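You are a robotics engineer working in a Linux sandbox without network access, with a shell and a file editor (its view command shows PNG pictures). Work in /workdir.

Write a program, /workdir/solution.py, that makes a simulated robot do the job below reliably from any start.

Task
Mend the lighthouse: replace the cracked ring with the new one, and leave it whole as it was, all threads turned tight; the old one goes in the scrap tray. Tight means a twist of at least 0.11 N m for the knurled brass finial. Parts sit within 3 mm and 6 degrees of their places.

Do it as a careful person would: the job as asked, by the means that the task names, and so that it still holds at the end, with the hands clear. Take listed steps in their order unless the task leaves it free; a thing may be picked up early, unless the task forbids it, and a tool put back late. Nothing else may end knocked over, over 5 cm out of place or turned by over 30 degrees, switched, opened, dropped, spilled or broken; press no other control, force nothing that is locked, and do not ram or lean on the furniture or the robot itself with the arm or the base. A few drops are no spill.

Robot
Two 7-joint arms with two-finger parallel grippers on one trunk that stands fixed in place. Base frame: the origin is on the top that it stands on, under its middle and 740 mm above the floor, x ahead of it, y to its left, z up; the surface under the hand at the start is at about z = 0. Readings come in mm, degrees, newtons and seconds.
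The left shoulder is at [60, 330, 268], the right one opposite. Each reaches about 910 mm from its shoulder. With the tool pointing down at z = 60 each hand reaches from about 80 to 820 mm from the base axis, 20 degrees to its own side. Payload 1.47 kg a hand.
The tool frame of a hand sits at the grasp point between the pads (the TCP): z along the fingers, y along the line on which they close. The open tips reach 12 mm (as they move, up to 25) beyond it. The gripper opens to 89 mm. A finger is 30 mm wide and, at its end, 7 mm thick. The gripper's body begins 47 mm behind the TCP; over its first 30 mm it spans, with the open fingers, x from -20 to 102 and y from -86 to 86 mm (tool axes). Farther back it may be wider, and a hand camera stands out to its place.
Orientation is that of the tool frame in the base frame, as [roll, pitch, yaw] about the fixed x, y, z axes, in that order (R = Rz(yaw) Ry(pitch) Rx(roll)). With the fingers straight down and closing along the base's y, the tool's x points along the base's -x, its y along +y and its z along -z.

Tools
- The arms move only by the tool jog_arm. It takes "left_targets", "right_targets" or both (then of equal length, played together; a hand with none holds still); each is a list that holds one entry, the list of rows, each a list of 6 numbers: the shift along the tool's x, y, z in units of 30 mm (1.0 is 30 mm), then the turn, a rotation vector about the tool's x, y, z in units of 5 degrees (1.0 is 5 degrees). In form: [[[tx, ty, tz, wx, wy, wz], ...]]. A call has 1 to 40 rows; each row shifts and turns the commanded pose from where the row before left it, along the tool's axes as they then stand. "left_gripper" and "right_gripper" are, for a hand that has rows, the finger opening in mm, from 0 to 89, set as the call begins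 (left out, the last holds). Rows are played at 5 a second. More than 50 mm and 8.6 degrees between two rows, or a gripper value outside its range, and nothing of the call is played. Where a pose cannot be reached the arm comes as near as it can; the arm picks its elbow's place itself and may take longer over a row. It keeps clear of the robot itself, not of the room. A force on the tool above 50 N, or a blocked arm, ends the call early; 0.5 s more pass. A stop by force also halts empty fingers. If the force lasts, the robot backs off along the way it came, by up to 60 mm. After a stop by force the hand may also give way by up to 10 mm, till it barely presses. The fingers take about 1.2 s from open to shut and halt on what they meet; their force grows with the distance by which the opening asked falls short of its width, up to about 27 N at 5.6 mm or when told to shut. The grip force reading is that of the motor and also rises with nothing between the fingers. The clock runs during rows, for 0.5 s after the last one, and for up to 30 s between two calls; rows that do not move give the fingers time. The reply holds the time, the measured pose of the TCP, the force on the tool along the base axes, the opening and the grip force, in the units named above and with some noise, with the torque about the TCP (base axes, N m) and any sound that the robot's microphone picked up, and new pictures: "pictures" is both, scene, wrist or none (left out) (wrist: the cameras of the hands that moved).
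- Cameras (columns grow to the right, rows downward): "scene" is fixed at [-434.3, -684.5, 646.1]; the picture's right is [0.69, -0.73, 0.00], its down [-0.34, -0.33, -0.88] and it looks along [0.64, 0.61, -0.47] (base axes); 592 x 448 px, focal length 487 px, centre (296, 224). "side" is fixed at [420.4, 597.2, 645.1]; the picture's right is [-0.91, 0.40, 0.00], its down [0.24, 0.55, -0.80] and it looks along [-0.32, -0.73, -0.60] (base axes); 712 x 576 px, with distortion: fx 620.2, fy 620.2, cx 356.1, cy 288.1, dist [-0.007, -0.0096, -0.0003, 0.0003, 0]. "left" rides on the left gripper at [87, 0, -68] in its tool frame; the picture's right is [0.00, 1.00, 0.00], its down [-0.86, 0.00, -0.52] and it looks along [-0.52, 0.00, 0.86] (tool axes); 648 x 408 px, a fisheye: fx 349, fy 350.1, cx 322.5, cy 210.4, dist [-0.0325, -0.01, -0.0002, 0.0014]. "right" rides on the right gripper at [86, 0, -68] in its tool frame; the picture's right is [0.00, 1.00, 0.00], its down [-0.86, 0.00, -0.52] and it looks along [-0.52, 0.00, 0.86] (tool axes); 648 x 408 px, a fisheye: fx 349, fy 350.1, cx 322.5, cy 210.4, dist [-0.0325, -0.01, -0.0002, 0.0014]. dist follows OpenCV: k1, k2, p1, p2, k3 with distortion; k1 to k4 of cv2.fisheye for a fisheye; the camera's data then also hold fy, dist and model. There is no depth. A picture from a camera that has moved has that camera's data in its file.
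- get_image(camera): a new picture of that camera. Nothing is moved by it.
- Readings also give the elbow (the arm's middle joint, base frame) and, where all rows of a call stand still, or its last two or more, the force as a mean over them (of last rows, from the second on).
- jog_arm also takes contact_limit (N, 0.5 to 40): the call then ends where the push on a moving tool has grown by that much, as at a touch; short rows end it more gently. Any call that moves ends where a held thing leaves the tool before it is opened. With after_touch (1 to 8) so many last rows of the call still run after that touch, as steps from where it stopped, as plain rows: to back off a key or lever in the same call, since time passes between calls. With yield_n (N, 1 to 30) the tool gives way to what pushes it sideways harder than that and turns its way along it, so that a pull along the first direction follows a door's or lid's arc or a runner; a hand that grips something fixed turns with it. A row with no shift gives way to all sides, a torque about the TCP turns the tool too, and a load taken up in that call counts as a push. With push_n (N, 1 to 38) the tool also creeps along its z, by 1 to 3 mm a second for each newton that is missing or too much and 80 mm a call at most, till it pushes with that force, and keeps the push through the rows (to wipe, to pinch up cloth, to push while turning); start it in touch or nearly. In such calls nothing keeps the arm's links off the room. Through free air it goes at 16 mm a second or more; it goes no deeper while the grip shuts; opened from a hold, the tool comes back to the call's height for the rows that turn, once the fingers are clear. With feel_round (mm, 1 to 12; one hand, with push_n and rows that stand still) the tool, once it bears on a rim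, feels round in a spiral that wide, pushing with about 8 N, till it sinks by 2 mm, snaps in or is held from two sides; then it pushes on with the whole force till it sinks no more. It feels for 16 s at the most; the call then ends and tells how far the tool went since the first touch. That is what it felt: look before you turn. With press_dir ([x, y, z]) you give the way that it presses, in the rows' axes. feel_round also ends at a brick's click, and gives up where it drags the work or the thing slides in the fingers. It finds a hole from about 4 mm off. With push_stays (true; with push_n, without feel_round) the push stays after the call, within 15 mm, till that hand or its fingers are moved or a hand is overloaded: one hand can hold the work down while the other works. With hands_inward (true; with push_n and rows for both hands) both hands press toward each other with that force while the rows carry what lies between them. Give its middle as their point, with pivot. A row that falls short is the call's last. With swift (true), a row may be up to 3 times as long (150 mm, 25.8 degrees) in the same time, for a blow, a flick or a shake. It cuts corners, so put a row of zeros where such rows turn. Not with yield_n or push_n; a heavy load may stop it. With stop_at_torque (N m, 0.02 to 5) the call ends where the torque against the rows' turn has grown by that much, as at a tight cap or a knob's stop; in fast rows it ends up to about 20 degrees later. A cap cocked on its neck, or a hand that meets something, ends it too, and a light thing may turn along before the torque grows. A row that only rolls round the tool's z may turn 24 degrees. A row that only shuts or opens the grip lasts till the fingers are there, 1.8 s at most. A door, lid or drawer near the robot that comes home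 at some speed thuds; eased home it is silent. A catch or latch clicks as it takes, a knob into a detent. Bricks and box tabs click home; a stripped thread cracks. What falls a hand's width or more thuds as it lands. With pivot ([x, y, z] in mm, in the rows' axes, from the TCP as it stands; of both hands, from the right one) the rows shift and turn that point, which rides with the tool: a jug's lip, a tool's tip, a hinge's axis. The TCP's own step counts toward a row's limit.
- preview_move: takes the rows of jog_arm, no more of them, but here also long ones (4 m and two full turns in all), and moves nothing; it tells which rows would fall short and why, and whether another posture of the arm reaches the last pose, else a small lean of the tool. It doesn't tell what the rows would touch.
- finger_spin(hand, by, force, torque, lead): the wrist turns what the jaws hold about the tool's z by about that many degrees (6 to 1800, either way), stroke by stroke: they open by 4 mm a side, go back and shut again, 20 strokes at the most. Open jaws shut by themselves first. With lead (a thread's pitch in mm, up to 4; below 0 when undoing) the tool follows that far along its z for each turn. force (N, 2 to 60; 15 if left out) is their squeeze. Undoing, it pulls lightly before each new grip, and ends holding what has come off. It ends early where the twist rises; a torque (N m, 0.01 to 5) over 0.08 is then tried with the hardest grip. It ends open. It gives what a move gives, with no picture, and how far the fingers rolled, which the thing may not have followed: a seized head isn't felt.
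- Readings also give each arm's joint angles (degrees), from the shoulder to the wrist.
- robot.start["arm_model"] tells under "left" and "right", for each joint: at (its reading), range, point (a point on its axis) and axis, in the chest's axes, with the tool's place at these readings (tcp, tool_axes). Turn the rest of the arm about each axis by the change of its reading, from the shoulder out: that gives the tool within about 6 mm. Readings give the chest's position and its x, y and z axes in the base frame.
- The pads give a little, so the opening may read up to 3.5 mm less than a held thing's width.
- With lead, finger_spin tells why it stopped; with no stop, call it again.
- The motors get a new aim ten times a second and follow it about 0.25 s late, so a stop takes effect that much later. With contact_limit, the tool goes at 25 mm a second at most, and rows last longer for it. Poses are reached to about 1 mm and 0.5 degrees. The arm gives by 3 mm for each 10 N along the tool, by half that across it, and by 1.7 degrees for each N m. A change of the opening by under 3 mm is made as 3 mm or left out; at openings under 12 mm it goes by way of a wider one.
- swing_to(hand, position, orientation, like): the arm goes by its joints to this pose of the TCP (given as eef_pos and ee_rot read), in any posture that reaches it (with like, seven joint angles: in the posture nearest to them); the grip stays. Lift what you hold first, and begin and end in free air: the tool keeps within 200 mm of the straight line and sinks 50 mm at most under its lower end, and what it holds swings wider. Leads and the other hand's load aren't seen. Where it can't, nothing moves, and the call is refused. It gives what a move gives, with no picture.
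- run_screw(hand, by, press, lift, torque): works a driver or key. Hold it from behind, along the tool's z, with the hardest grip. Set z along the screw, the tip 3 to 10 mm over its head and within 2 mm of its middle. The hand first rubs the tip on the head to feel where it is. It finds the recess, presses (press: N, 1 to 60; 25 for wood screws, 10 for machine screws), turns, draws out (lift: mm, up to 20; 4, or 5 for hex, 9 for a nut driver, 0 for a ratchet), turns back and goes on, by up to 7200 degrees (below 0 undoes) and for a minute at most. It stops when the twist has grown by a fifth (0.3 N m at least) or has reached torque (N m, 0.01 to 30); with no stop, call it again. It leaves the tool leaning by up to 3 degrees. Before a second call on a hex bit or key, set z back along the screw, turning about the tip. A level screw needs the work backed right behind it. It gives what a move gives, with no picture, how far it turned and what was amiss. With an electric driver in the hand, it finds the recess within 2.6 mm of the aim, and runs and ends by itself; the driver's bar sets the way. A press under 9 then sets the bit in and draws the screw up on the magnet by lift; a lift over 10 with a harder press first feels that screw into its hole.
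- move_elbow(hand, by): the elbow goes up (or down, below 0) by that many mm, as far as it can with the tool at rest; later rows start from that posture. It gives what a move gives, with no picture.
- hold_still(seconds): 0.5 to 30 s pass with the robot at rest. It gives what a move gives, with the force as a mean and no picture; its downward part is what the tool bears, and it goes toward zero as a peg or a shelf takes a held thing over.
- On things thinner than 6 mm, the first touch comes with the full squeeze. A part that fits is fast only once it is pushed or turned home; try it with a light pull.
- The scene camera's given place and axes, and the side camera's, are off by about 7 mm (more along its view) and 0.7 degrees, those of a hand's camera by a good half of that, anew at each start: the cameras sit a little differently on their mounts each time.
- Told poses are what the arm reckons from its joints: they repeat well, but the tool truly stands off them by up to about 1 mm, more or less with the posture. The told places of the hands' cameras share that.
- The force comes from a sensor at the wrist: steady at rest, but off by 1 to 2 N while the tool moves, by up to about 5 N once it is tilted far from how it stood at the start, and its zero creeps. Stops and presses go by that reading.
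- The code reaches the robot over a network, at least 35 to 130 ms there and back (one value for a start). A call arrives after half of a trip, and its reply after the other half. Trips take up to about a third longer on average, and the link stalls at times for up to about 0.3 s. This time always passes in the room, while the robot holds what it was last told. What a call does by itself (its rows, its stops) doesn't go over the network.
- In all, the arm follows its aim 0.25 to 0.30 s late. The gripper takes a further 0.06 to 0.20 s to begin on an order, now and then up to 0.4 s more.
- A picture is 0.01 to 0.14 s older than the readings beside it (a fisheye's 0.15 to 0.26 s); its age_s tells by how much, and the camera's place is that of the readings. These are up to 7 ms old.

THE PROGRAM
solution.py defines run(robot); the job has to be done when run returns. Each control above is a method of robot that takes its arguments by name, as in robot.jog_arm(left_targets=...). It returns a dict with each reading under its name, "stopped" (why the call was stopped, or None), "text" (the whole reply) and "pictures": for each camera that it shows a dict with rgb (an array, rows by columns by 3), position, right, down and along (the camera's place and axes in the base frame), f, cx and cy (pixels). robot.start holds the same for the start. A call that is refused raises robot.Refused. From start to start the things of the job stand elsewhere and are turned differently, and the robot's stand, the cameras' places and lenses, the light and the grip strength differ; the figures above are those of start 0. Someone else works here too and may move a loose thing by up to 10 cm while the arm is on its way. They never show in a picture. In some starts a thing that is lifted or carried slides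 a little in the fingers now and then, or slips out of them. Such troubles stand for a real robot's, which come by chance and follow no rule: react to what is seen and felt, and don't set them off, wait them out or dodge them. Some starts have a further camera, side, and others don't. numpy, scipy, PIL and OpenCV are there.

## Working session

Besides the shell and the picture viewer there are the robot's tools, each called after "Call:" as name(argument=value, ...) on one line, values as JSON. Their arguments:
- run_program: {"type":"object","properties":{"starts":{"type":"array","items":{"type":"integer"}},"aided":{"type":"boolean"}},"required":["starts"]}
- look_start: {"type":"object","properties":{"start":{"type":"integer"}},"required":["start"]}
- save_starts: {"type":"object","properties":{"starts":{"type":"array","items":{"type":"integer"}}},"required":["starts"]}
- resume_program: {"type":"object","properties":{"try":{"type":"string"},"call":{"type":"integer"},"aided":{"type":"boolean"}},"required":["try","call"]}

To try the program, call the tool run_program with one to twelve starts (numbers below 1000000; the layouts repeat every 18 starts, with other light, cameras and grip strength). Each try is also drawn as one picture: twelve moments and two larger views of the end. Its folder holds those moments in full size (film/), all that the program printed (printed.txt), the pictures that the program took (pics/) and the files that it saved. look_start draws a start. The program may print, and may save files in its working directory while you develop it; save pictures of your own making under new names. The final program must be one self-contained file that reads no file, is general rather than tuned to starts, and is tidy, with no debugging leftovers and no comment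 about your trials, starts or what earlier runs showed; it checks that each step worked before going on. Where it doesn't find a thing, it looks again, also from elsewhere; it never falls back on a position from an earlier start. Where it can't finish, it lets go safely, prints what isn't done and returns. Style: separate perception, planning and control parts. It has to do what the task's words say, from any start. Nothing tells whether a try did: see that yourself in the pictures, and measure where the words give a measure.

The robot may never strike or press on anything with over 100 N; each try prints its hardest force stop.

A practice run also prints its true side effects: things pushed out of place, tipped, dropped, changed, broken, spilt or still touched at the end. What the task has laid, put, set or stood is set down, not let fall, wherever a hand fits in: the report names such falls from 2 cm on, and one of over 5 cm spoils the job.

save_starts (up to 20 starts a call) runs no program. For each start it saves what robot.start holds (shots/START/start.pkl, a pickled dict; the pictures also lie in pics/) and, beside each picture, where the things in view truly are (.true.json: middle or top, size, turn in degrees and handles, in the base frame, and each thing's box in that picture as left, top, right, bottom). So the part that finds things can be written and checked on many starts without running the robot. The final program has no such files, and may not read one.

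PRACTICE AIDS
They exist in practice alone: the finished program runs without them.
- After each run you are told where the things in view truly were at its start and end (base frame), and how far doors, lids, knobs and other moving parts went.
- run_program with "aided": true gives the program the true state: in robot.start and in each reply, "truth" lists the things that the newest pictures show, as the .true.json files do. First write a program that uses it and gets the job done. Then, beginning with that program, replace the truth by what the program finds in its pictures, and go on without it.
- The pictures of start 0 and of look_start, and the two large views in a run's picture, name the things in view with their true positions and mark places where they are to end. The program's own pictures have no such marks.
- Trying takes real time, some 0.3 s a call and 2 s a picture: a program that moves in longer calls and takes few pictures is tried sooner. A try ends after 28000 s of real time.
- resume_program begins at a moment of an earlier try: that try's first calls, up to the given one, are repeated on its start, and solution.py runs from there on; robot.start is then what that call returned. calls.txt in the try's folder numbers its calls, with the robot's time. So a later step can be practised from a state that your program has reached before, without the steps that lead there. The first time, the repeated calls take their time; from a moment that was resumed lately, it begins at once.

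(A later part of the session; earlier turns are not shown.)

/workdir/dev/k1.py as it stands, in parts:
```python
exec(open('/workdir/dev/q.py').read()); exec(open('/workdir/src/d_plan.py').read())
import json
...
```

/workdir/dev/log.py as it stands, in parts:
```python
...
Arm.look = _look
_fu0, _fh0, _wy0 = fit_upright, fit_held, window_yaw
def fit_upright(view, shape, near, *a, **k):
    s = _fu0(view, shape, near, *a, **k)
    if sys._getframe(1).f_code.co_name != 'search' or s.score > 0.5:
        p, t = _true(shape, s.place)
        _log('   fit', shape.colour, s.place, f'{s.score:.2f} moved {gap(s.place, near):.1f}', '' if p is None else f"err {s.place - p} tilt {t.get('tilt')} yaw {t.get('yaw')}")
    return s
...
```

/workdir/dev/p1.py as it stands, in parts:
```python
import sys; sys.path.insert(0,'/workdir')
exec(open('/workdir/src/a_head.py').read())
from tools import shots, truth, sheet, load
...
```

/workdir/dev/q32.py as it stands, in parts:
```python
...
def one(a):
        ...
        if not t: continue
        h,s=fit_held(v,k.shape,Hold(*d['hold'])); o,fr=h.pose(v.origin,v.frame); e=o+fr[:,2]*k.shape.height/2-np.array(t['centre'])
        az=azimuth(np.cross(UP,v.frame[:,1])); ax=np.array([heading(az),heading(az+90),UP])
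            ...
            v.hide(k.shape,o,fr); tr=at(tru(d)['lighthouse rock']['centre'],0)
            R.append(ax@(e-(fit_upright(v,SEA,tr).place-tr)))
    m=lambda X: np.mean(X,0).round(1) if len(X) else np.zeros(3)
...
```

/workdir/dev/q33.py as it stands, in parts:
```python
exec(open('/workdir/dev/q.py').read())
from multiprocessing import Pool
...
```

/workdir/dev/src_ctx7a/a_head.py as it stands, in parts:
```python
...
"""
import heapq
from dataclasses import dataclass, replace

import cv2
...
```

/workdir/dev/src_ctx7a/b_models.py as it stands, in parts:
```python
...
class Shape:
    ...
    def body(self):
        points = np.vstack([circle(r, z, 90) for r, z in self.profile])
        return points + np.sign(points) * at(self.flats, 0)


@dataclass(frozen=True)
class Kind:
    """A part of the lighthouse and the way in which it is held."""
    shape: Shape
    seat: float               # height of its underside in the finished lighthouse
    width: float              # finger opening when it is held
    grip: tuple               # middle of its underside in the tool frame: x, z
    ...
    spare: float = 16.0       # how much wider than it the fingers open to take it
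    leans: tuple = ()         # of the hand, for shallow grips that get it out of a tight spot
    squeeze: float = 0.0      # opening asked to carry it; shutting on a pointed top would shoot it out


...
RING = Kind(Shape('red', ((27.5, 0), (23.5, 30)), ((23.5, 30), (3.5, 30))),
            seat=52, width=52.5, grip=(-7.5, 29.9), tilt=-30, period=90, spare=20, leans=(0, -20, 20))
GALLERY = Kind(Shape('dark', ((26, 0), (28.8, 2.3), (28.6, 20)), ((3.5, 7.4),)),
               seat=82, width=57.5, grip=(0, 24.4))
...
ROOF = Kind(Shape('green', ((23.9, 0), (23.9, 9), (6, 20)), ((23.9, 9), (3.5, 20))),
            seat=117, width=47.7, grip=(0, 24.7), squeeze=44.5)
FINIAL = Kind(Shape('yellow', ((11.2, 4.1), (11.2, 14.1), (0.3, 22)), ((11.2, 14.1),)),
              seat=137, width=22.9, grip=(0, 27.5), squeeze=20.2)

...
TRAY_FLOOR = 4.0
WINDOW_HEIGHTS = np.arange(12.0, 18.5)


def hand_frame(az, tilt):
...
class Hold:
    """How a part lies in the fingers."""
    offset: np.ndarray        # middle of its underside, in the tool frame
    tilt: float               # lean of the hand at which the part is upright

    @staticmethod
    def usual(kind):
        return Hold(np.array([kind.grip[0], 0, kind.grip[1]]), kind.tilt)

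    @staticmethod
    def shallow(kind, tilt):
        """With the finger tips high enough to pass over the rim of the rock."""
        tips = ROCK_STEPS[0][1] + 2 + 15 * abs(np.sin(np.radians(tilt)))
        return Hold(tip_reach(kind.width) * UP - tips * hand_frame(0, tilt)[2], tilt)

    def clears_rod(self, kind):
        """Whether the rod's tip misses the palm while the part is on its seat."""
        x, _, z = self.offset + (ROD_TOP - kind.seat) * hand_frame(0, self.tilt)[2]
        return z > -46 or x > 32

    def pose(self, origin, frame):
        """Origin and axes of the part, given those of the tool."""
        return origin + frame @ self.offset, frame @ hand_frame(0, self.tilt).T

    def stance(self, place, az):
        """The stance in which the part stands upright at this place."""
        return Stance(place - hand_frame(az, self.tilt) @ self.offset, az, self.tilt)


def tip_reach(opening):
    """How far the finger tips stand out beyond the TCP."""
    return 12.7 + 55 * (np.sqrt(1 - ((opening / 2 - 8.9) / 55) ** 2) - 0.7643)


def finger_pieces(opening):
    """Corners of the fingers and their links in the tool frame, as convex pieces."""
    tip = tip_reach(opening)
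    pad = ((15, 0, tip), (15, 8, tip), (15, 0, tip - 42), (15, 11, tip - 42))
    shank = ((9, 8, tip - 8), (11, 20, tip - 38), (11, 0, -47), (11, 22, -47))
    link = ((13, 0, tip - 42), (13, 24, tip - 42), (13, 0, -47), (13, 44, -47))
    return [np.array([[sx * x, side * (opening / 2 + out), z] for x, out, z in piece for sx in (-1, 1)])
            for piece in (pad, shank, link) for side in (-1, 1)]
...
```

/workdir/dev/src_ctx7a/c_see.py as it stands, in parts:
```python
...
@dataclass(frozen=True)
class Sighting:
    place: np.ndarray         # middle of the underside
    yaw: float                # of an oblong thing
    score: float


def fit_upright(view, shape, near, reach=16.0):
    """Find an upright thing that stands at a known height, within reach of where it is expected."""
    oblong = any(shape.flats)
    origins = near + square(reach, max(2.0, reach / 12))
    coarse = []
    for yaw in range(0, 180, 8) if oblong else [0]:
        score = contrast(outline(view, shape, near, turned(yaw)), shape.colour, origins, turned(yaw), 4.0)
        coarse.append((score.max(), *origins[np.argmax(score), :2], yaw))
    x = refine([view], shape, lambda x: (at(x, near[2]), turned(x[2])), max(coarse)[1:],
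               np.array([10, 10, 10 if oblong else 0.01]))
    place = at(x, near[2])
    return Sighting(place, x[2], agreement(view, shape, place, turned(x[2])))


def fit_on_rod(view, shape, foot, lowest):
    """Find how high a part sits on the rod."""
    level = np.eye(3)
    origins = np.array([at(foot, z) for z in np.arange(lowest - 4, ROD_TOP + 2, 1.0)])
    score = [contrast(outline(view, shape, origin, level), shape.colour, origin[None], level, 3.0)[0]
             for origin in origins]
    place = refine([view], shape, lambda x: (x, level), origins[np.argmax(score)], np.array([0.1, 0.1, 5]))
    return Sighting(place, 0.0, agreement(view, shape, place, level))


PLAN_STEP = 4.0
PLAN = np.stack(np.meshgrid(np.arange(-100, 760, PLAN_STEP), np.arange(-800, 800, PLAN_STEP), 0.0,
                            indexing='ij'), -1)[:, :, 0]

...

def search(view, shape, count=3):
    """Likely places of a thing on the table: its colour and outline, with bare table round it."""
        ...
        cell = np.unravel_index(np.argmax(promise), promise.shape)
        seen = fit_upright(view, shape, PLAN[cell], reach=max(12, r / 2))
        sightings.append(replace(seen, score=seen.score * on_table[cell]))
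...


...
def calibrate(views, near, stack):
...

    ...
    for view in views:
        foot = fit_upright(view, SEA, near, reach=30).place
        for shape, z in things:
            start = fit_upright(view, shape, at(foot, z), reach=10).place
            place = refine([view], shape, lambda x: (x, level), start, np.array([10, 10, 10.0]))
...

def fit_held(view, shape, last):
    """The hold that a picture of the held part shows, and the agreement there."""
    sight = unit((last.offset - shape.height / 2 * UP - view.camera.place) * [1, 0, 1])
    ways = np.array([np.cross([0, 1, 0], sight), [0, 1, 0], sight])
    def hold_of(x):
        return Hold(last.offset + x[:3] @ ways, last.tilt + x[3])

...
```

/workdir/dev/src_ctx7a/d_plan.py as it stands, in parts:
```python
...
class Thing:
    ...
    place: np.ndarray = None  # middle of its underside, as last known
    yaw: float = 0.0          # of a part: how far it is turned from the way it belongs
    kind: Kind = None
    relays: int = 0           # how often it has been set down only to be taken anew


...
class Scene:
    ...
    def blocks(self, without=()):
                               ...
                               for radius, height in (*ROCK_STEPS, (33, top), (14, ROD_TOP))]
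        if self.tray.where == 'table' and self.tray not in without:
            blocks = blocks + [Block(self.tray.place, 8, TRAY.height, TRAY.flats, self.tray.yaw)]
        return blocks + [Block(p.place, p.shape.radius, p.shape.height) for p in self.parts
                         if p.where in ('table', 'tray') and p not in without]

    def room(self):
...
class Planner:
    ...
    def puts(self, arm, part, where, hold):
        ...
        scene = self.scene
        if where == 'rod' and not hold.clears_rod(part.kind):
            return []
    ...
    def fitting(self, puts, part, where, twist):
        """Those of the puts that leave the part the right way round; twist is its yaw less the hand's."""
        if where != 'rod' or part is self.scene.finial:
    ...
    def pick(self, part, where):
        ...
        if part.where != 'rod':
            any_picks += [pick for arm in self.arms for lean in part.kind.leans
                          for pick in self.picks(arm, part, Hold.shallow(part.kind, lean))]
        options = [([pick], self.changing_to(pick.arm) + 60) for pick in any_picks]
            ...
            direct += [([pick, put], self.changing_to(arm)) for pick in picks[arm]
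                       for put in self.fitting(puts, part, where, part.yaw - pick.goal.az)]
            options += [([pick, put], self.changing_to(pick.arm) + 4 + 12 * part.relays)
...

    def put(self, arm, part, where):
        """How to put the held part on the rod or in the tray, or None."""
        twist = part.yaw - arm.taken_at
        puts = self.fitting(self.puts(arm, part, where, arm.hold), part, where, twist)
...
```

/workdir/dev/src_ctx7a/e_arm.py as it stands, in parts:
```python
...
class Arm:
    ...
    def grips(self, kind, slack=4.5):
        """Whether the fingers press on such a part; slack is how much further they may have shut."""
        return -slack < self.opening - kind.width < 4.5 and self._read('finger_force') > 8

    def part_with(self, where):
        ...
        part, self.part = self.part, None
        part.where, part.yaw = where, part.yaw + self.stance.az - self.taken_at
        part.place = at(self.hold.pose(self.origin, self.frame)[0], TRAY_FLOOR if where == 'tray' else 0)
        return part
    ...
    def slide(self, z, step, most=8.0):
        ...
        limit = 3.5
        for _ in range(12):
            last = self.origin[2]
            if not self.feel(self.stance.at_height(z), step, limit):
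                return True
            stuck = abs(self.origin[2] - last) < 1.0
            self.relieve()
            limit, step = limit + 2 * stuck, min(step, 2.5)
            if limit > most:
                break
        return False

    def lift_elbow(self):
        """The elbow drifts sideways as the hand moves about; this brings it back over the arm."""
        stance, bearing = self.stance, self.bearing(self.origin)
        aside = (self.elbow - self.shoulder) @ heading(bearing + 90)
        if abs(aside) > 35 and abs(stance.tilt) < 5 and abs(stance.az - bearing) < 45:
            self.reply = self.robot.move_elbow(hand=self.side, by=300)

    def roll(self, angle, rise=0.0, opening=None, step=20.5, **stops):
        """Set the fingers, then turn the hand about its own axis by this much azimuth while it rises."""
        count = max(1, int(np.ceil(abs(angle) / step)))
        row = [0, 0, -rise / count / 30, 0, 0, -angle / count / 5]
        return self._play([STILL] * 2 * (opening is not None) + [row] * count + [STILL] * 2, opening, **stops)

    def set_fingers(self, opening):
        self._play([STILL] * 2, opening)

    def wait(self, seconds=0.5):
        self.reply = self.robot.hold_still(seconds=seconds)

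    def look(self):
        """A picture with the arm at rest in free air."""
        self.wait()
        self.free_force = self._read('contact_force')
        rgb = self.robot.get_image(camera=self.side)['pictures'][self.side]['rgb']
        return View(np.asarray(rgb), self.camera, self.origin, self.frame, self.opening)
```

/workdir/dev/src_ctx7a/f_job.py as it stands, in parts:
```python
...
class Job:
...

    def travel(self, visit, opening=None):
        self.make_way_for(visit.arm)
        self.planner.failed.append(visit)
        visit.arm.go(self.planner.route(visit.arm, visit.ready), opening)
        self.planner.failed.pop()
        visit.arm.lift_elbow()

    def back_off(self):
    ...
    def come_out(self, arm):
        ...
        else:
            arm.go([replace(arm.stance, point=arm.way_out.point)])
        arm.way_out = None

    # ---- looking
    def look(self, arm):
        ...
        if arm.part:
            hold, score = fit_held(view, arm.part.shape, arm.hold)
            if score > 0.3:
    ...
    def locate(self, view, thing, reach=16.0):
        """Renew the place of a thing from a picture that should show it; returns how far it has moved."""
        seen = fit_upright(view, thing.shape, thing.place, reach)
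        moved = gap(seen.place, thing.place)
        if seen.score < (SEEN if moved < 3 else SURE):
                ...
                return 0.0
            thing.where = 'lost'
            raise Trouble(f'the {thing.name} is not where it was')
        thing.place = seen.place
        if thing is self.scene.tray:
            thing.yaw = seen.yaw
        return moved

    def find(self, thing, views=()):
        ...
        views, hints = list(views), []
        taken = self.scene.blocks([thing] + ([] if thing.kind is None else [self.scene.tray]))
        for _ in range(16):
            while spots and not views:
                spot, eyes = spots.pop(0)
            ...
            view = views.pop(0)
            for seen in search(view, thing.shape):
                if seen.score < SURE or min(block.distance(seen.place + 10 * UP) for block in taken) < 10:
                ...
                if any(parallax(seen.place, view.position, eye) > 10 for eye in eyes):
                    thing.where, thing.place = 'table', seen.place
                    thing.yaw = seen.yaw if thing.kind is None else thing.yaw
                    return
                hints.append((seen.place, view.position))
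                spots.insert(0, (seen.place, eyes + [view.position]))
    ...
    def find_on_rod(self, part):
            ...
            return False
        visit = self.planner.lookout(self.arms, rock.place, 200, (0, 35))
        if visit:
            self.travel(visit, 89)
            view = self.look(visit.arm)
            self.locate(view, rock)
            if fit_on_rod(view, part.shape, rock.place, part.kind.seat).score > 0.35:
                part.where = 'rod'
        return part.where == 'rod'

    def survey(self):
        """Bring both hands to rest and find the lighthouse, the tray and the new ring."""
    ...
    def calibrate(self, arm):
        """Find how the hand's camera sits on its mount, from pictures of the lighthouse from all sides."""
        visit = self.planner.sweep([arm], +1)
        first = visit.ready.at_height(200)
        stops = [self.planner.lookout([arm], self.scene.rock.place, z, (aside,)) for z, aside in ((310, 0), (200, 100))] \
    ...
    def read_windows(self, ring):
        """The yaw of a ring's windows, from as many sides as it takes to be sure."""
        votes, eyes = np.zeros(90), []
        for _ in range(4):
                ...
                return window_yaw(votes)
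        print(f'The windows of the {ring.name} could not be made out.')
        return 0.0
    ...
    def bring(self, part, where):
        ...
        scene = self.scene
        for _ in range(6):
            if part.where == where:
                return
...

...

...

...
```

```bash
cd /workdir && cp -r src dev/src_ctx7b && cat > /tmp/e4.py <<'EOF'
import sys,re; sys.path.insert(0,'/workdir/dev')
from ed import *
# ---------------- models
sub('src/b_models.py',[
('''        return points + np.sign(points) * at(self.flats, 0)
''','''        return points + np.sign(points) * at(self.flats, 0)

    def resting(self, place, lean, yaw):
        """Origin and axes of the thing when it rests at this place, leaning toward yaw."""
        frame = Rotation.from_euler('yz', [lean, yaw], degrees=True).as_matrix()
        if not lean:
            return place, frame
        return place - at(self.height / 2 * frame[:, 2], (self.body() @ frame[2]).min()), frame
'''),
('''    leans: tuple = ()         # of the hand, for shallow grips that get it out of a tight spot
''','''    shallow: tuple = ()       # tilts of the hand for grips that get it out of a tight spot
    rests: tuple = (0, 90)    # leans at which it may come to lie after a fall
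'''),
("period=90, spare=20, leans=(0, -20, 20))","period=90, spare=20,\n            shallow=(0, -20, 20), rests=(0, 97.6, 180))"),
("grip=(0, 24.7), squeeze=44.5)","grip=(0, 24.7), rests=(0, 90, 148, 180), squeeze=44.5)"),
("grip=(0, 27.5), squeeze=20.2)","grip=(0, 27.5), rests=(0, 90, 144), squeeze=20.2)"),
("WINDOW_HEIGHTS = np.arange(12.0, 18.5)\n","WINDOW_HEIGHTS = np.arange(12.0, 18.5)\nTILTS = (-60.0, 25.0)         # between these the hand's body stays off the table\n"),
])
between('src/b_models.py','''    """How a part lies in the fingers."""''',"def tip_reach(",'''    """How a part lies in the fingers."""
    kind: Kind
    offset: np.ndarray        # middle of its underside, in the tool frame
    tilt: float               # of the hand, at which the part is upright
    lean: float = 0.0         # of a fallen part where it is taken or set down, toward the camera's side

    @staticmethod
    def usual(kind):
        return Hold(kind, np.array([kind.grip[0], 0, kind.grip[1]]), kind.tilt)

    @staticmethod
    def shallow(kind, tilt):
        """With the finger tips high enough to pass over the rim of the rock."""
        tips = ROCK_STEPS[0][1] + 2 + 15 * abs(np.sin(np.radians(tilt)))
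        return Hold(kind, tip_reach(kind.width) * UP - tips * hand_frame(0, tilt)[2], tilt)

    @staticmethod
    def sideways(kind, lean, tilt):
        """Of a fallen part, by its widest belt; None where the pads do not get down to that."""
        origin, frame = kind.shape.resting(np.zeros(3), lean, 0)
        belt = origin + frame[:, 2] * np.mean([z for r, z in kind.shape.profile if r > 0.8 * kind.shape.radius])
        hand, aside = hand_frame(0, tilt), -4 * np.sign(lean)
        depth = min((belt[2] - 2 - 15 * abs(hand[2, 0]) - aside * hand[2, 0]) / -hand[2, 2], 10)
        offset = (origin - belt) @ hand + [aside, 0, tip_reach(kind.width) - depth]
        return Hold(kind, offset, tilt - lean, lean) if depth >= 4 else None

    def righted(self):
        """The hold for setting a fallen part down on its next rest toward upright, and the lean that is left over."""
        due = np.sign(self.lean) * (self.kind.rests[1] if abs(self.lean) > self.kind.rests[1] else 0)
        lean = np.clip(self.tilt + due, *TILTS) - self.tilt
        return replace(self, lean=lean), abs(lean - due)

    def clears_rod(self):
        """Whether the rod's tip misses the palm while the part is on its seat."""
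        x, _, z = self.offset + (ROD_TOP - self.kind.seat) * hand_frame(0, self.tilt)[2]
        return z > -46 or x > 32

    def pose(self, origin, frame):
        """Origin and axes of the part, given those of the tool."""
        return origin + frame @ self.offset, frame @ hand_frame(0, self.tilt).T

    def stance(self, place, az):
        """The stance in which the part rests at this place."""
        origin = self.kind.shape.resting(place, self.lean, az)[0] if self.lean else place
        return Stance(origin - hand_frame(az, self.tilt + self.lean) @ self.offset, az, self.tilt + self.lean)

    def taken(self, place, origin, frame):
        """The hold that comes about when a tool at this pose shuts on a part at this place."""
        return self if self.lean else replace(self, offset=(place - origin) @ frame * [1, 0, 1])


''')
# ---------------- perception
between('src/c_see.py',"class Sighting:","def fit_on_rod(",'''class Sighting:
    place: np.ndarray         # middle of the underside; under the middle of a fallen part
    score: float
    yaw: float = 0.0          # of an oblong thing, or that toward which a fallen part leans
    lean: float = 0.0


def fit_resting(views, shape, near, reach=16.0, lean=0.0, yaws=None):
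    """Find a thing that rests at a known height and lean, within reach of where it is expected."""
    if yaws is None:
        yaws = range(0, 180, 8) if any(shape.flats) else range(0, 360, 15) if lean % 180 else [0]
    shifts = square(reach, max(2.0, reach / 12))
    coarse = []
    for yaw in yaws:
        origin, frame = shape.resting(near, lean, yaw)
        score = sum(contrast(outline(view, shape, origin, frame), shape.colour, origin + shifts, frame, 4.0)
                    for view in views)
        coarse.append((score.max(), *(near + shifts[np.argmax(score)])[:2], yaw))

    def pose_of(x):
        return shape.resting(at(x, near[2]), lean, x[2])

    x = refine(views, shape, pose_of, max(coarse)[1:], np.array([10, 10, 10 if len(yaws) > 1 else 0.01]))
    return Sighting(at(x, near[2]), np.mean([agreement(view, shape, *pose_of(x)) for view in views]), x[2], lean)


def fit_any_rest(views, shape, near, reach, rests):
    """Find a thing and the one of these leans at which it rests; in doubt it is upright."""
    return max((fit_resting(views, shape, near, reach, lean) for lean in rests),
               key=lambda seen: seen.score - 0.04 * bool(seen.lean))


''')
sub('src/c_see.py',[
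("return Sighting(place, 0.0, agreement(view, shape, place, level))","return Sighting(place, agreement(view, shape, place, level))"),
("def search(view, shape, count=3):","def search(view, shape, rests, count=3):"),
("seen = fit_upright(view, shape, PLAN[cell], reach=max(12, r / 2))","seen = fit_any_rest([view], shape, PLAN[cell], max(12, r / 2), rests)"),
("foot = fit_upright(view, SEA, near, reach=30).place","foot = fit_resting([view], SEA, near, reach=30).place"),
("start = fit_upright(view, shape, at(foot, z), reach=10).place","start = fit_resting([view], shape, at(foot, z), reach=10).place"),
('''def fit_held(view, shape, last):
    """The hold that a picture of the held part shows, and the agreement there."""
''','''def fit_held(view, last):
    """The hold that a picture of the held part shows, and the agreement there."""
    shape = last.kind.shape
'''),
("return Hold(last.offset + x[:3] @ ways, last.tilt + x[3])","return replace(last, offset=last.offset + x[:3] @ ways, tilt=last.tilt + x[3])"),
])
# ---------------- planning
sub('src/d_plan.py',[
('''    yaw: float = 0.0          # of a part: how far it is turned from the way it belongs
    kind: Kind = None
    relays: int = 0           # how often it has been set down only to be taken anew
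''','''    kind: Kind = None         # of a part of the lighthouse
    yaw: float = 0.0          # of the tray, or that toward which a fallen part leans
    lean: float = 0.0
    twist: float = 0.0        # how far a part is turned from the way it belongs
    shaken: bool = False      # it may have tipped over since it was last seen
    relays: int = 0           # how often it has been set down only to be taken anew

    def block(self):
        radius, height = self.shape.radius - min(self.shape.flats), self.shape.height
        if self.lean % 180:
            return Block(self.place, np.hypot(radius, height / 2), 2 * radius)
        return Block(self.place, radius, height, self.shape.flats, self.yaw)
'''),
('''        if self.tray.where == 'table' and self.tray not in without:
            blocks = blocks + [Block(self.tray.place, 8, TRAY.height, TRAY.flats, self.tray.yaw)]
        return blocks + [Block(p.place, p.shape.radius, p.shape.height) for p in self.parts
                         if p.where in ('table', 'tray') and p not in without]
''','''        return blocks + [thing.block() for thing in [self.tray] + self.parts
                         if thing.where in ('table', 'tray') and thing not in without]

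    def in_tray(self, place):
        return self.tray.where == 'table' and self.tray.block().level_distance(place) < -8
'''),
("not hold.clears_rod(part.kind)","not hold.clears_rod()"),
("twist is its yaw less the hand's.","twist is its own less the hand's azimuth."),
('''            any_picks += [pick for arm in self.arms for lean in part.kind.leans
                          for pick in self.picks(arm, part, Hold.shallow(part.kind, lean))]''','''            any_picks += [pick for arm in self.arms for tilt in part.kind.shallow
                          for pick in self.picks(arm, part, Hold.shallow(part.kind, tilt))]'''),
("part.yaw - pick.goal.az)]","part.twist - pick.goal.az)]"),
("twist = part.yaw - arm.taken_at","twist = part.twist - arm.taken_at"),
('''    def put(self, arm, part, where):''','''    def righting(self, part):
        """How to take a fallen part by its sides, so that tilting the hand brings it toward upright."""
        holds = [Hold.sideways(part.kind, sense * part.lean, tilt)
                 for sense in (1, -1) for tilt in np.arange(TILTS[1], TILTS[0], -10)]
        visits = []
        for hold in filter(lambda hold: hold and hold.righted()[1] < 35, holds):
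            for arm in self.arms:
                bearing = arm.bearing(part.place)
                along = bearing + wrap(part.yaw + 180 * (hold.lean < 0) - bearing)
                visits += [make_visit(arm, part.place, part.where, hold, az)
                           for az in ([along] if part.lean % 180 else self.azimuths(arm, part.place, 20))]
        visit = self.best(self.priced(visits, part.kind.width + 12, [part], lambda visit: visit.hold.righted()[1] / 5))
        if visit is None:
            raise Trouble(f'no hand can get at the fallen {part.name}')
        return visit

    def put(self, arm, part, where):'''),
])
# ---------------- arm
sub('src/e_arm.py',[
("        part.where, part.yaw = where, part.yaw + self.stance.az - self.taken_at\n","        part.where, part.twist = where, part.twist + self.stance.az - self.taken_at\n        part.shaken = part.shaken or where == 'lost'\n"),
])
# ---------------- job
sub('src/f_job.py',[
('''        else:
            arm.go([replace(arm.stance, point=arm.way_out.point)])
''','''        elif arm.part:
            arm.go([arm.stance.at_height(arm.way_out.point[2])])
        else:
            arm.go([replace(arm.stance, point=arm.way_out.point)])
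'''),
("fit_held(view, arm.part.shape, arm.hold)","fit_held(view, arm.hold)"),
('''        seen = fit_upright(view, thing.shape, thing.place, reach)
''','''        yaws = thing.yaw + np.arange(-30, 31, 10) if thing.lean % 180 else None
        seen = fit_resting([view], thing.shape, thing.place, reach, thing.lean, yaws)
'''),
('''            thing.where = 'lost'
            raise Trouble(f'the {thing.name} is not where it was')
        thing.place = seen.place
        if thing is self.scene.tray:
            thing.yaw = seen.yaw
        return moved
''','''            thing.where = 'lost'
            raise Trouble(f'the {thing.name} is not where it was')
        thing.place, thing.yaw = seen.place, seen.yaw
        return moved
'''),
("        taken = self.scene.blocks([thing] + ([] if thing.kind is None else [self.scene.tray]))\n",
 "        taken = self.scene.blocks([thing] + ([] if thing.kind is None else [self.scene.tray]))\n        rests = thing.kind.rests if thing.shaken else [0]\n"),
("for seen in search(view, thing.shape):","for seen in search(view, thing.shape, rests):"),
('''                    thing.where, thing.place = 'table', seen.place
                    thing.yaw = seen.yaw if thing.kind is None else thing.yaw
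                    return
''','''                    thing.where = 'tray' if self.scene.in_tray(seen.place) else 'table'
                    thing.place = at(seen.place, TRAY_FLOOR if thing.where == 'tray' else 0)
                    thing.yaw, thing.lean = seen.yaw, seen.lean
                    return
'''),
('''                part.where = 'rod'
        return part.where == 'rod'
''','''                part.where, part.shaken = 'rod', False
        return part.where == 'rod'

    def close_views(self, place, z, count):
        """Pictures of a place from one side after another."""
        eyes = []
        while len(eyes) < count:
            visit = self.planner.lookout(self.arms, place, z, (35, 70), eyes)
            if visit is None:
                return
            if not visit.arm.camera.calibrated and eyes:
                self.calibrate(visit.arm)
            self.travel(visit, 89)
            eyes.append(visit.eye)
            yield self.look(visit.arm)

    def inspect(self, part):
        """See which way up a part lies that may have tipped over."""
        views = list(self.close_views(part.place, 120, 3))
        seen = views and fit_any_rest(views, part.shape, part.place, 20, part.kind.rests)
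        if not seen or seen.score < SEEN:
            part.where = 'lost'
            raise Trouble(f'the {part.name} does not show from close by')
        part.place, part.yaw, part.lean, part.shaken = seen.place, seen.yaw, seen.lean, bool(seen.lean)
'''),
])
EOF
python3 /tmp/e4.py && grep -n "Hold(\|\.yaw\|fit_upright" src/f_job.py src/d_plan.py src/e_arm.py src/c_see.py
```

```text
src/f_job.py:107:        yaws = thing.yaw + np.arange(-30, 31, 10) if thing.lean % 180 else None
src/f_job.py:115:        thing.place, thing.yaw = seen.place, seen.yaw
src/f_job.py:142:                    thing.yaw, thing.lean = seen.yaw, seen.lean
src/f_job.py:182:        part.place, part.yaw, part.lean, part.shaken = seen.place, seen.yaw, seen.lean, bool(seen.lean)
src/f_job.py:265:            part.yaw = self.read_windows(part) - self.window_yaw
src/f_job.py:301:            hold = Hold((place - arm.origin) @ arm.frame * [1, 0, 1], visit.hold.tilt)
src/f_job.py:434:                hold = Hold((at(goal.point, THREAD_START) - arm.origin) @ arm.frame * [1, 0, 1], 0.0)
src/d_plan.py:29:        return Block(self.place, radius, height, self.shape.flats, self.yaw)
src/d_plan.py:355:                along = bearing + wrap(part.yaw + 180 * (hold.lean < 0) - bearing)
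```

```bash
cd /workdir && cat > /tmp/e5.py <<'EOF'
import sys,re; sys.path.insert(0,'/workdir/dev')
from ed import *
sub('src/b_models.py',[
('''        """The hold that comes about when a tool at this pose shuts on a part at this place."""
        return self if self.lean else replace(self, offset=(place - origin) @ frame * [1, 0, 1])
''','''        """The hold that comes about when a tool at this pose shuts on a part at this place."""
        return self.righted()[0] if self.lean else replace(self, offset=(place - origin) @ frame * [1, 0, 1])
'''),
])
sub('src/d_plan.py',[
("        visit = self.best(self.priced(visits, part.kind.width + 12, [part], lambda visit: visit.hold.righted()[1] / 5))\n",
 "        opening = part.kind.width + part.kind.spare\n        visit = self.best(self.priced(visits, opening, [part], lambda visit: visit.hold.righted()[1] / 5))\n"),
])
sub('src/e_arm.py',[("-slack < self.opening - kind.width < 4.5","-slack < self.opening - kind.width < 6")])
between('src/f_job.py',"    def close_views(self","    def survey(self):",'''    def close_views(self, arms, place, z, count):
        """Pictures of a place from one side after another."""
        eyes = []
        while len(eyes) < count:
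            visit = self.planner.lookout(arms, place, z, (35, 70), eyes)
            if visit is None:
                return
            self.travel(visit, 89)
            eyes.append(visit.eye)
            yield self.look(visit.arm)

    def inspect(self, part):
        """See which way up a part lies that may have tipped over."""
        visit = self.planner.lookout(self.arms, part.place, 120, (35, 70))
        if visit is None:
            raise Trouble(f'no hand gets near the {part.name}')
        self.calibrate(visit.arm)
        views = list(self.close_views([visit.arm], part.place, 120, 3))
        seen = fit_any_rest(views, part.shape, part.place, 20, part.kind.rests) if views else None
        if seen is None or seen.score < SEEN:
            part.where = 'lost'
            raise Trouble(f'the {part.name} does not show from close by')
        part.place, part.yaw, part.lean, part.shaken = seen.place, seen.yaw, seen.lean, bool(seen.lean)

    def recover(self, thing):
        if not self.find_on_rod(thing):
            self.find(thing)
            if thing.shaken:
                self.inspect(thing)

''')
sub('src/f_job.py',[
('''        visit = self.planner.sweep([arm], +1)
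        first =''','''        if arm.camera.calibrated:
            return
        visit = self.planner.sweep([arm], +1)
        first ='''),
('''        visit = self.planner.lookout(self.arms, rock.place, 200, (0, 35))
        if visit:
            self.travel(visit, 89)
            view = self.look(visit.arm)
            self.locate(view, rock)
            if fit_on_rod(view, part.shape, rock.place, part.kind.seat).score > 0.35:
                part.where, part.shaken = 'rod', False
        return part.where == 'rod'
''','''        for view in self.close_views(self.arms, rock.place, 200, 2):
            self.locate(view, rock)
            if fit_on_rod(view, part.shape, rock.place, part.kind.seat).score > 0.35:
                part.where, part.shaken = 'rod', False
                return True
        return False
'''),
('''    def travel(self, visit, opening=None):
        self.make_way_for(visit.arm)
        self.planner.failed.append(visit)
        visit.arm.go(self.planner.route(visit.arm, visit.ready), opening)
        self.planner.failed.pop()
        visit.arm.lift_elbow()
''','''    @contextmanager
    def trying(self, visit):
        """Remember the visit if it goes wrong, so that the planner looks for another way."""
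        self.planner.failed.append(visit)
        yield
        self.planner.failed.pop()

    def travel(self, visit, opening=None):
        self.make_way_for(visit.arm)
        with self.trying(visit):
            visit.arm.go(self.planner.route(visit.arm, visit.ready), opening)
        visit.arm.lift_elbow()
'''),
])
between('src/f_job.py',"        votes, eyes = np.zeros(90), []","        print(f'The windows",'''        votes, on_rod = np.zeros(90), ring.where == 'rod'
        for view in self.close_views(self.arms, self.scene.place_of(ring), 185 if on_rod else 130, 4):
            self.locate(view, self.scene.rock if on_rod else ring)
            votes += window_votes(view, self.scene.place_of(ring))
            if window_yaw(votes) is not None:
                return window_yaw(votes)
''')
between('src/f_job.py',"        for _ in range(6):\n            if part.where == where:","    def let_go(self",'''        for _ in range(12):
            if part.where == where:
                return
            arm = next((arm for arm in self.arms if arm.part is part), None)
            lost = [thing for thing in (scene.rock, scene.tray, part) if thing.where == 'lost']
            if lost:
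                self.recover(lost[0])
            elif arm is None:
                self.fetch(part, where)
            else:
                self.deliver(arm, where)
        raise Trouble(f'the {part.name} has not got to its place')

    def fetch(self, part, where):
        scene = self.scene
        if part is scene.old and self.window_yaw is None:
            self.window_yaw = self.read_windows(part)
        visit, relaying = (self.planner.righting(part), True) if part.lean else self.planner.pick(part, where)
        if part is scene.new and not relaying:
            part.twist = self.read_windows(part) - self.window_yaw
            visit, relaying = self.planner.pick(part, where)
        self.calibrate(visit.arm)
        visit.arm.relaying = relaying
        with self.trying(visit):
            self.take(visit, part)

    def deliver(self, arm, where):
        """Put the held part there, or else on the table to be taken anew."""
        part = arm.part
        visit = None if where == 'table' or arm.relaying else self.planner.put(arm, part, where)
        if visit is None:
            part.relays += where != 'table'
            visit, where = self.planner.park(arm, part, for_both=where != 'table'), 'table'
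        with self.trying(visit):
            if where == 'rod':
                self.thread_on(visit)
            else:
                self.set_down(visit, where)

    def sight(self, view, part):
        """Where a part that is about to be taken stands. Glare may hide one on the rod; the fingers will tell."""
        if part.where != 'rod':
            self.locate(view, part)
            return part.place
        self.locate(view, self.scene.rock)
        seen = fit_on_rod(view, part.shape, self.scene.rock.place, part.kind.seat)
        high = seen.score > SEEN and seen.place[2] > part.kind.seat + 1.5
        return at(self.scene.rock.place, seen.place[2] if high else part.kind.seat)

    def missed(self, part):
        """Note that a part is not where or not as the fingers expected it."""
        part.where, part.place, part.shaken = 'lost', at(self.scene.place_of(part), 0), True
        return Trouble(f'the fingers missed the {part.name}')

    def take(self, visit, part):
        """Go down round a part, grip it and lift it clear."""
        arm, kind = visit.arm, part.kind
        self.travel(visit, kind.width + kind.spare)
        place = self.sight(self.look(arm), part)
        if gap(place, visit.place) > 25:
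            raise Trouble(f'the {part.name} has been moved')
        visit = make_visit(arm, place, part.where, visit.hold, visit.goal.az, visit.sweep)
        self.go_in(visit)
        if part.where != 'rod':
            self.locate(self.look(arm), part, 8)
            place = part.place
        if visit.sweep:
            hold = self.unscrew(visit)
        else:
            arm.trim(visit.hold.stance(place, visit.goal.az))
            hold = visit.hold.taken(place, arm.origin, arm.frame)
            arm.set_fingers(kind.squeeze)
            if not arm.grips(kind):
                raise self.missed(part)
        arm.part, arm.hold, arm.taken_at = part, hold, arm.stance.az
        part.where, part.lean = 'hand', 0.0
        self.come_out(arm)

    @staticmethod
    def go_in(visit):
        """From ready to the goal, slowly wherever the hand may touch something."""
        arm = visit.arm
        arm.trim(visit.ready, 2.0)
        arm.way_out = visit.ready
        if arm.feel(visit.goal) and arm.origin[2] > visit.goal.point[2] + 2.5:
            raise Trouble('the hand touched something on its way down')

''')
sub('src/f_job.py',[
('''        self.let_go(arm, where, 11 if where == 'tray' else 16)
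        self.locate(self.look(arm), part)
''','''        self.let_go(arm, where, 11 if where == 'tray' else 16)
        if part.shaken:
            part.where = 'lost'
        else:
            self.locate(self.look(arm), part)
'''),
("            raise Trouble('the fingers missed the finial')\n","            raise self.missed(self.scene.finial)\n"),
("hold = Hold((at(goal.point, THREAD_START) - arm.origin) @ arm.frame * [1, 0, 1], 0.0)","hold = visit.hold.taken(at(goal.point, THREAD_START), arm.origin, arm.frame)"),
])
sub('src/a_head.py',[("import heapq\n","import heapq\nfrom contextlib import contextmanager\n")])
# dev logging
s=open('dev/log.py').read()
s=s.replace("_fu0, _fh0, _wy0 = fit_upright, fit_held, window_yaw","_fu0, _fh0, _wy0 = fit_resting, fit_held, window_yaw")
s=s.replace("def fit_upright(view, shape, near, *a, **k):","def fit_resting(view, shape, near, *a, **k):")
s=s.replace("if sys._getframe(1).f_code.co_name != 'search' or s.score > 0.5:","if 'calibrate' not in _who() and ('search' not in _who() or s.score > 0.5):")
s=s.replace("f'{s.score:.2f} moved {gap(s.place, near):.1f}'","f'{s.score:.2f} moved {gap(s.place, near):.1f}' + (f' lean {s.lean} to {s.yaw:.0f}' if s.lean else '')")
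s=s.replace("def fit_held(view, shape, last):\n    h, s = _fh0(view, shape, last)","def fit_held(view, last):\n    h, s = _fh0(view, last); shape = last.kind.shape")
open('dev/log.py','w').write(s)
for f in ('dev/q30.py','dev/q32.py'):
    s=open(f).read().replace("fit_held(v,k.shape,Hold(*d['hold']))","fit_held(v,Hold(k,*d['hold']))").replace("fit_upright(v,","fit_resting([v],"); open(f,'w').write(s)
EOF
python3 /tmp/e5.py && ./build.sh log && python3 -m pyflakes solution.py 2>/dev/null | head; python3 - <<'EOF'
exec(open('/workdir/dev/q.py').read())
for name,k in NAMES.items():
    for lean in k.rests[1:]:
        for s in (1,-1):
            hs=[(t,Hold.sideways(k,s*lean,t)) for t in np.arange(TILTS[1],TILTS[0],-10)]
            print(name[:12],s*lean,[(int(t),round(h.righted()[1])) for t,h in hs if h and h.righted()[1]<35])
for n in (28,29,30,31):
    d,v=shot('030_start139',n)
    print([ (s.lean,round(s.score,2),round(s.yaw),s.place.round()) for s in (fit_resting([v],RING.shape,np.array([328,112,0.]),16,l) for l in RING.rests)])
EOF
```

```text
1980 lines
new ring 97.6 [(25, 13), (15, 23), (5, 33)]
new ring -97.6 [(-45, 28), (-55, 18)]
new ring 180 [(25, 0), (15, 7), (5, 17), (-5, 27)]
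new ring -180 [(-25, 32)]
cracked ring 97.6 [(25, 13), (15, 23), (5, 33)]
cracked ring -97.6 [(-45, 28), (-55, 18)]
cracked ring 180 [(25, 0), (15, 7), (5, 17), (-5, 27)]
cracked ring -180 [(-25, 32)]
railed galle 90 [(25, 5), (15, 15), (5, 25)]
railed galle -90 [(-35, 30), (-45, 20), (-55, 10)]
lighthouse l 90 [(25, 5), (15, 15), (5, 25)]
lighthouse l -90 [(-35, 30)]
lighthouse r 90 [(25, 5), (15, 15), (5, 25)]
lighthouse r -90 [(-35, 30), (-45, 20), (-55, 10)]
lighthouse r 148 [(25, 0), (15, 0), (5, 0), (-5, 3), (-15, 13), (-25, 23), (-35, 33)]
lighthouse r -148 [(-5, 28), (-15, 18), (-25, 8), (-35, 0)]
lighthouse r 180 [(25, 5), (15, 15), (5, 25)]
lighthouse r -180 []
knurled bras 90 [(15, 15), (5, 25)]
knurled bras -90 []
knurled bras 144 [(5, 0), (-5, 0), (-15, 9), (-25, 19)]
knurled bras -144 [(5, 34), (-5, 24)]
[(0, np.float64(0.59), 0, array([343., 117.,   0.])), (97.6, np.float64(0.95), 139, array([334., 109.,   0.])), (180, np.float64(0.61), 0, array([338., 110.,   0.]))]
[(0, np.float64(0.54), 0, array([332., 108.,   0.])), (97.6, np.float64(0.89), 139, array([333., 109.,   0.])), (180, np.float64(0.58), 0, array([336., 107.,   0.]))]
[(0, np.float64(0.47), 0, array([328., 116.,   0.])), (97.6, np.float64(0.85), 139, array([333., 109.,   0.])), (180, np.float64(0.52), 0, array([332., 112.,   0.]))]
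[(0, np.float64(0.27), 0, array([327., 116.,   0.])), (97.6, np.float64(0.81), 139, array([333., 109.,   0.])), (180, np.float64(0.32), 0, array([330., 113.,   0.]))]
```

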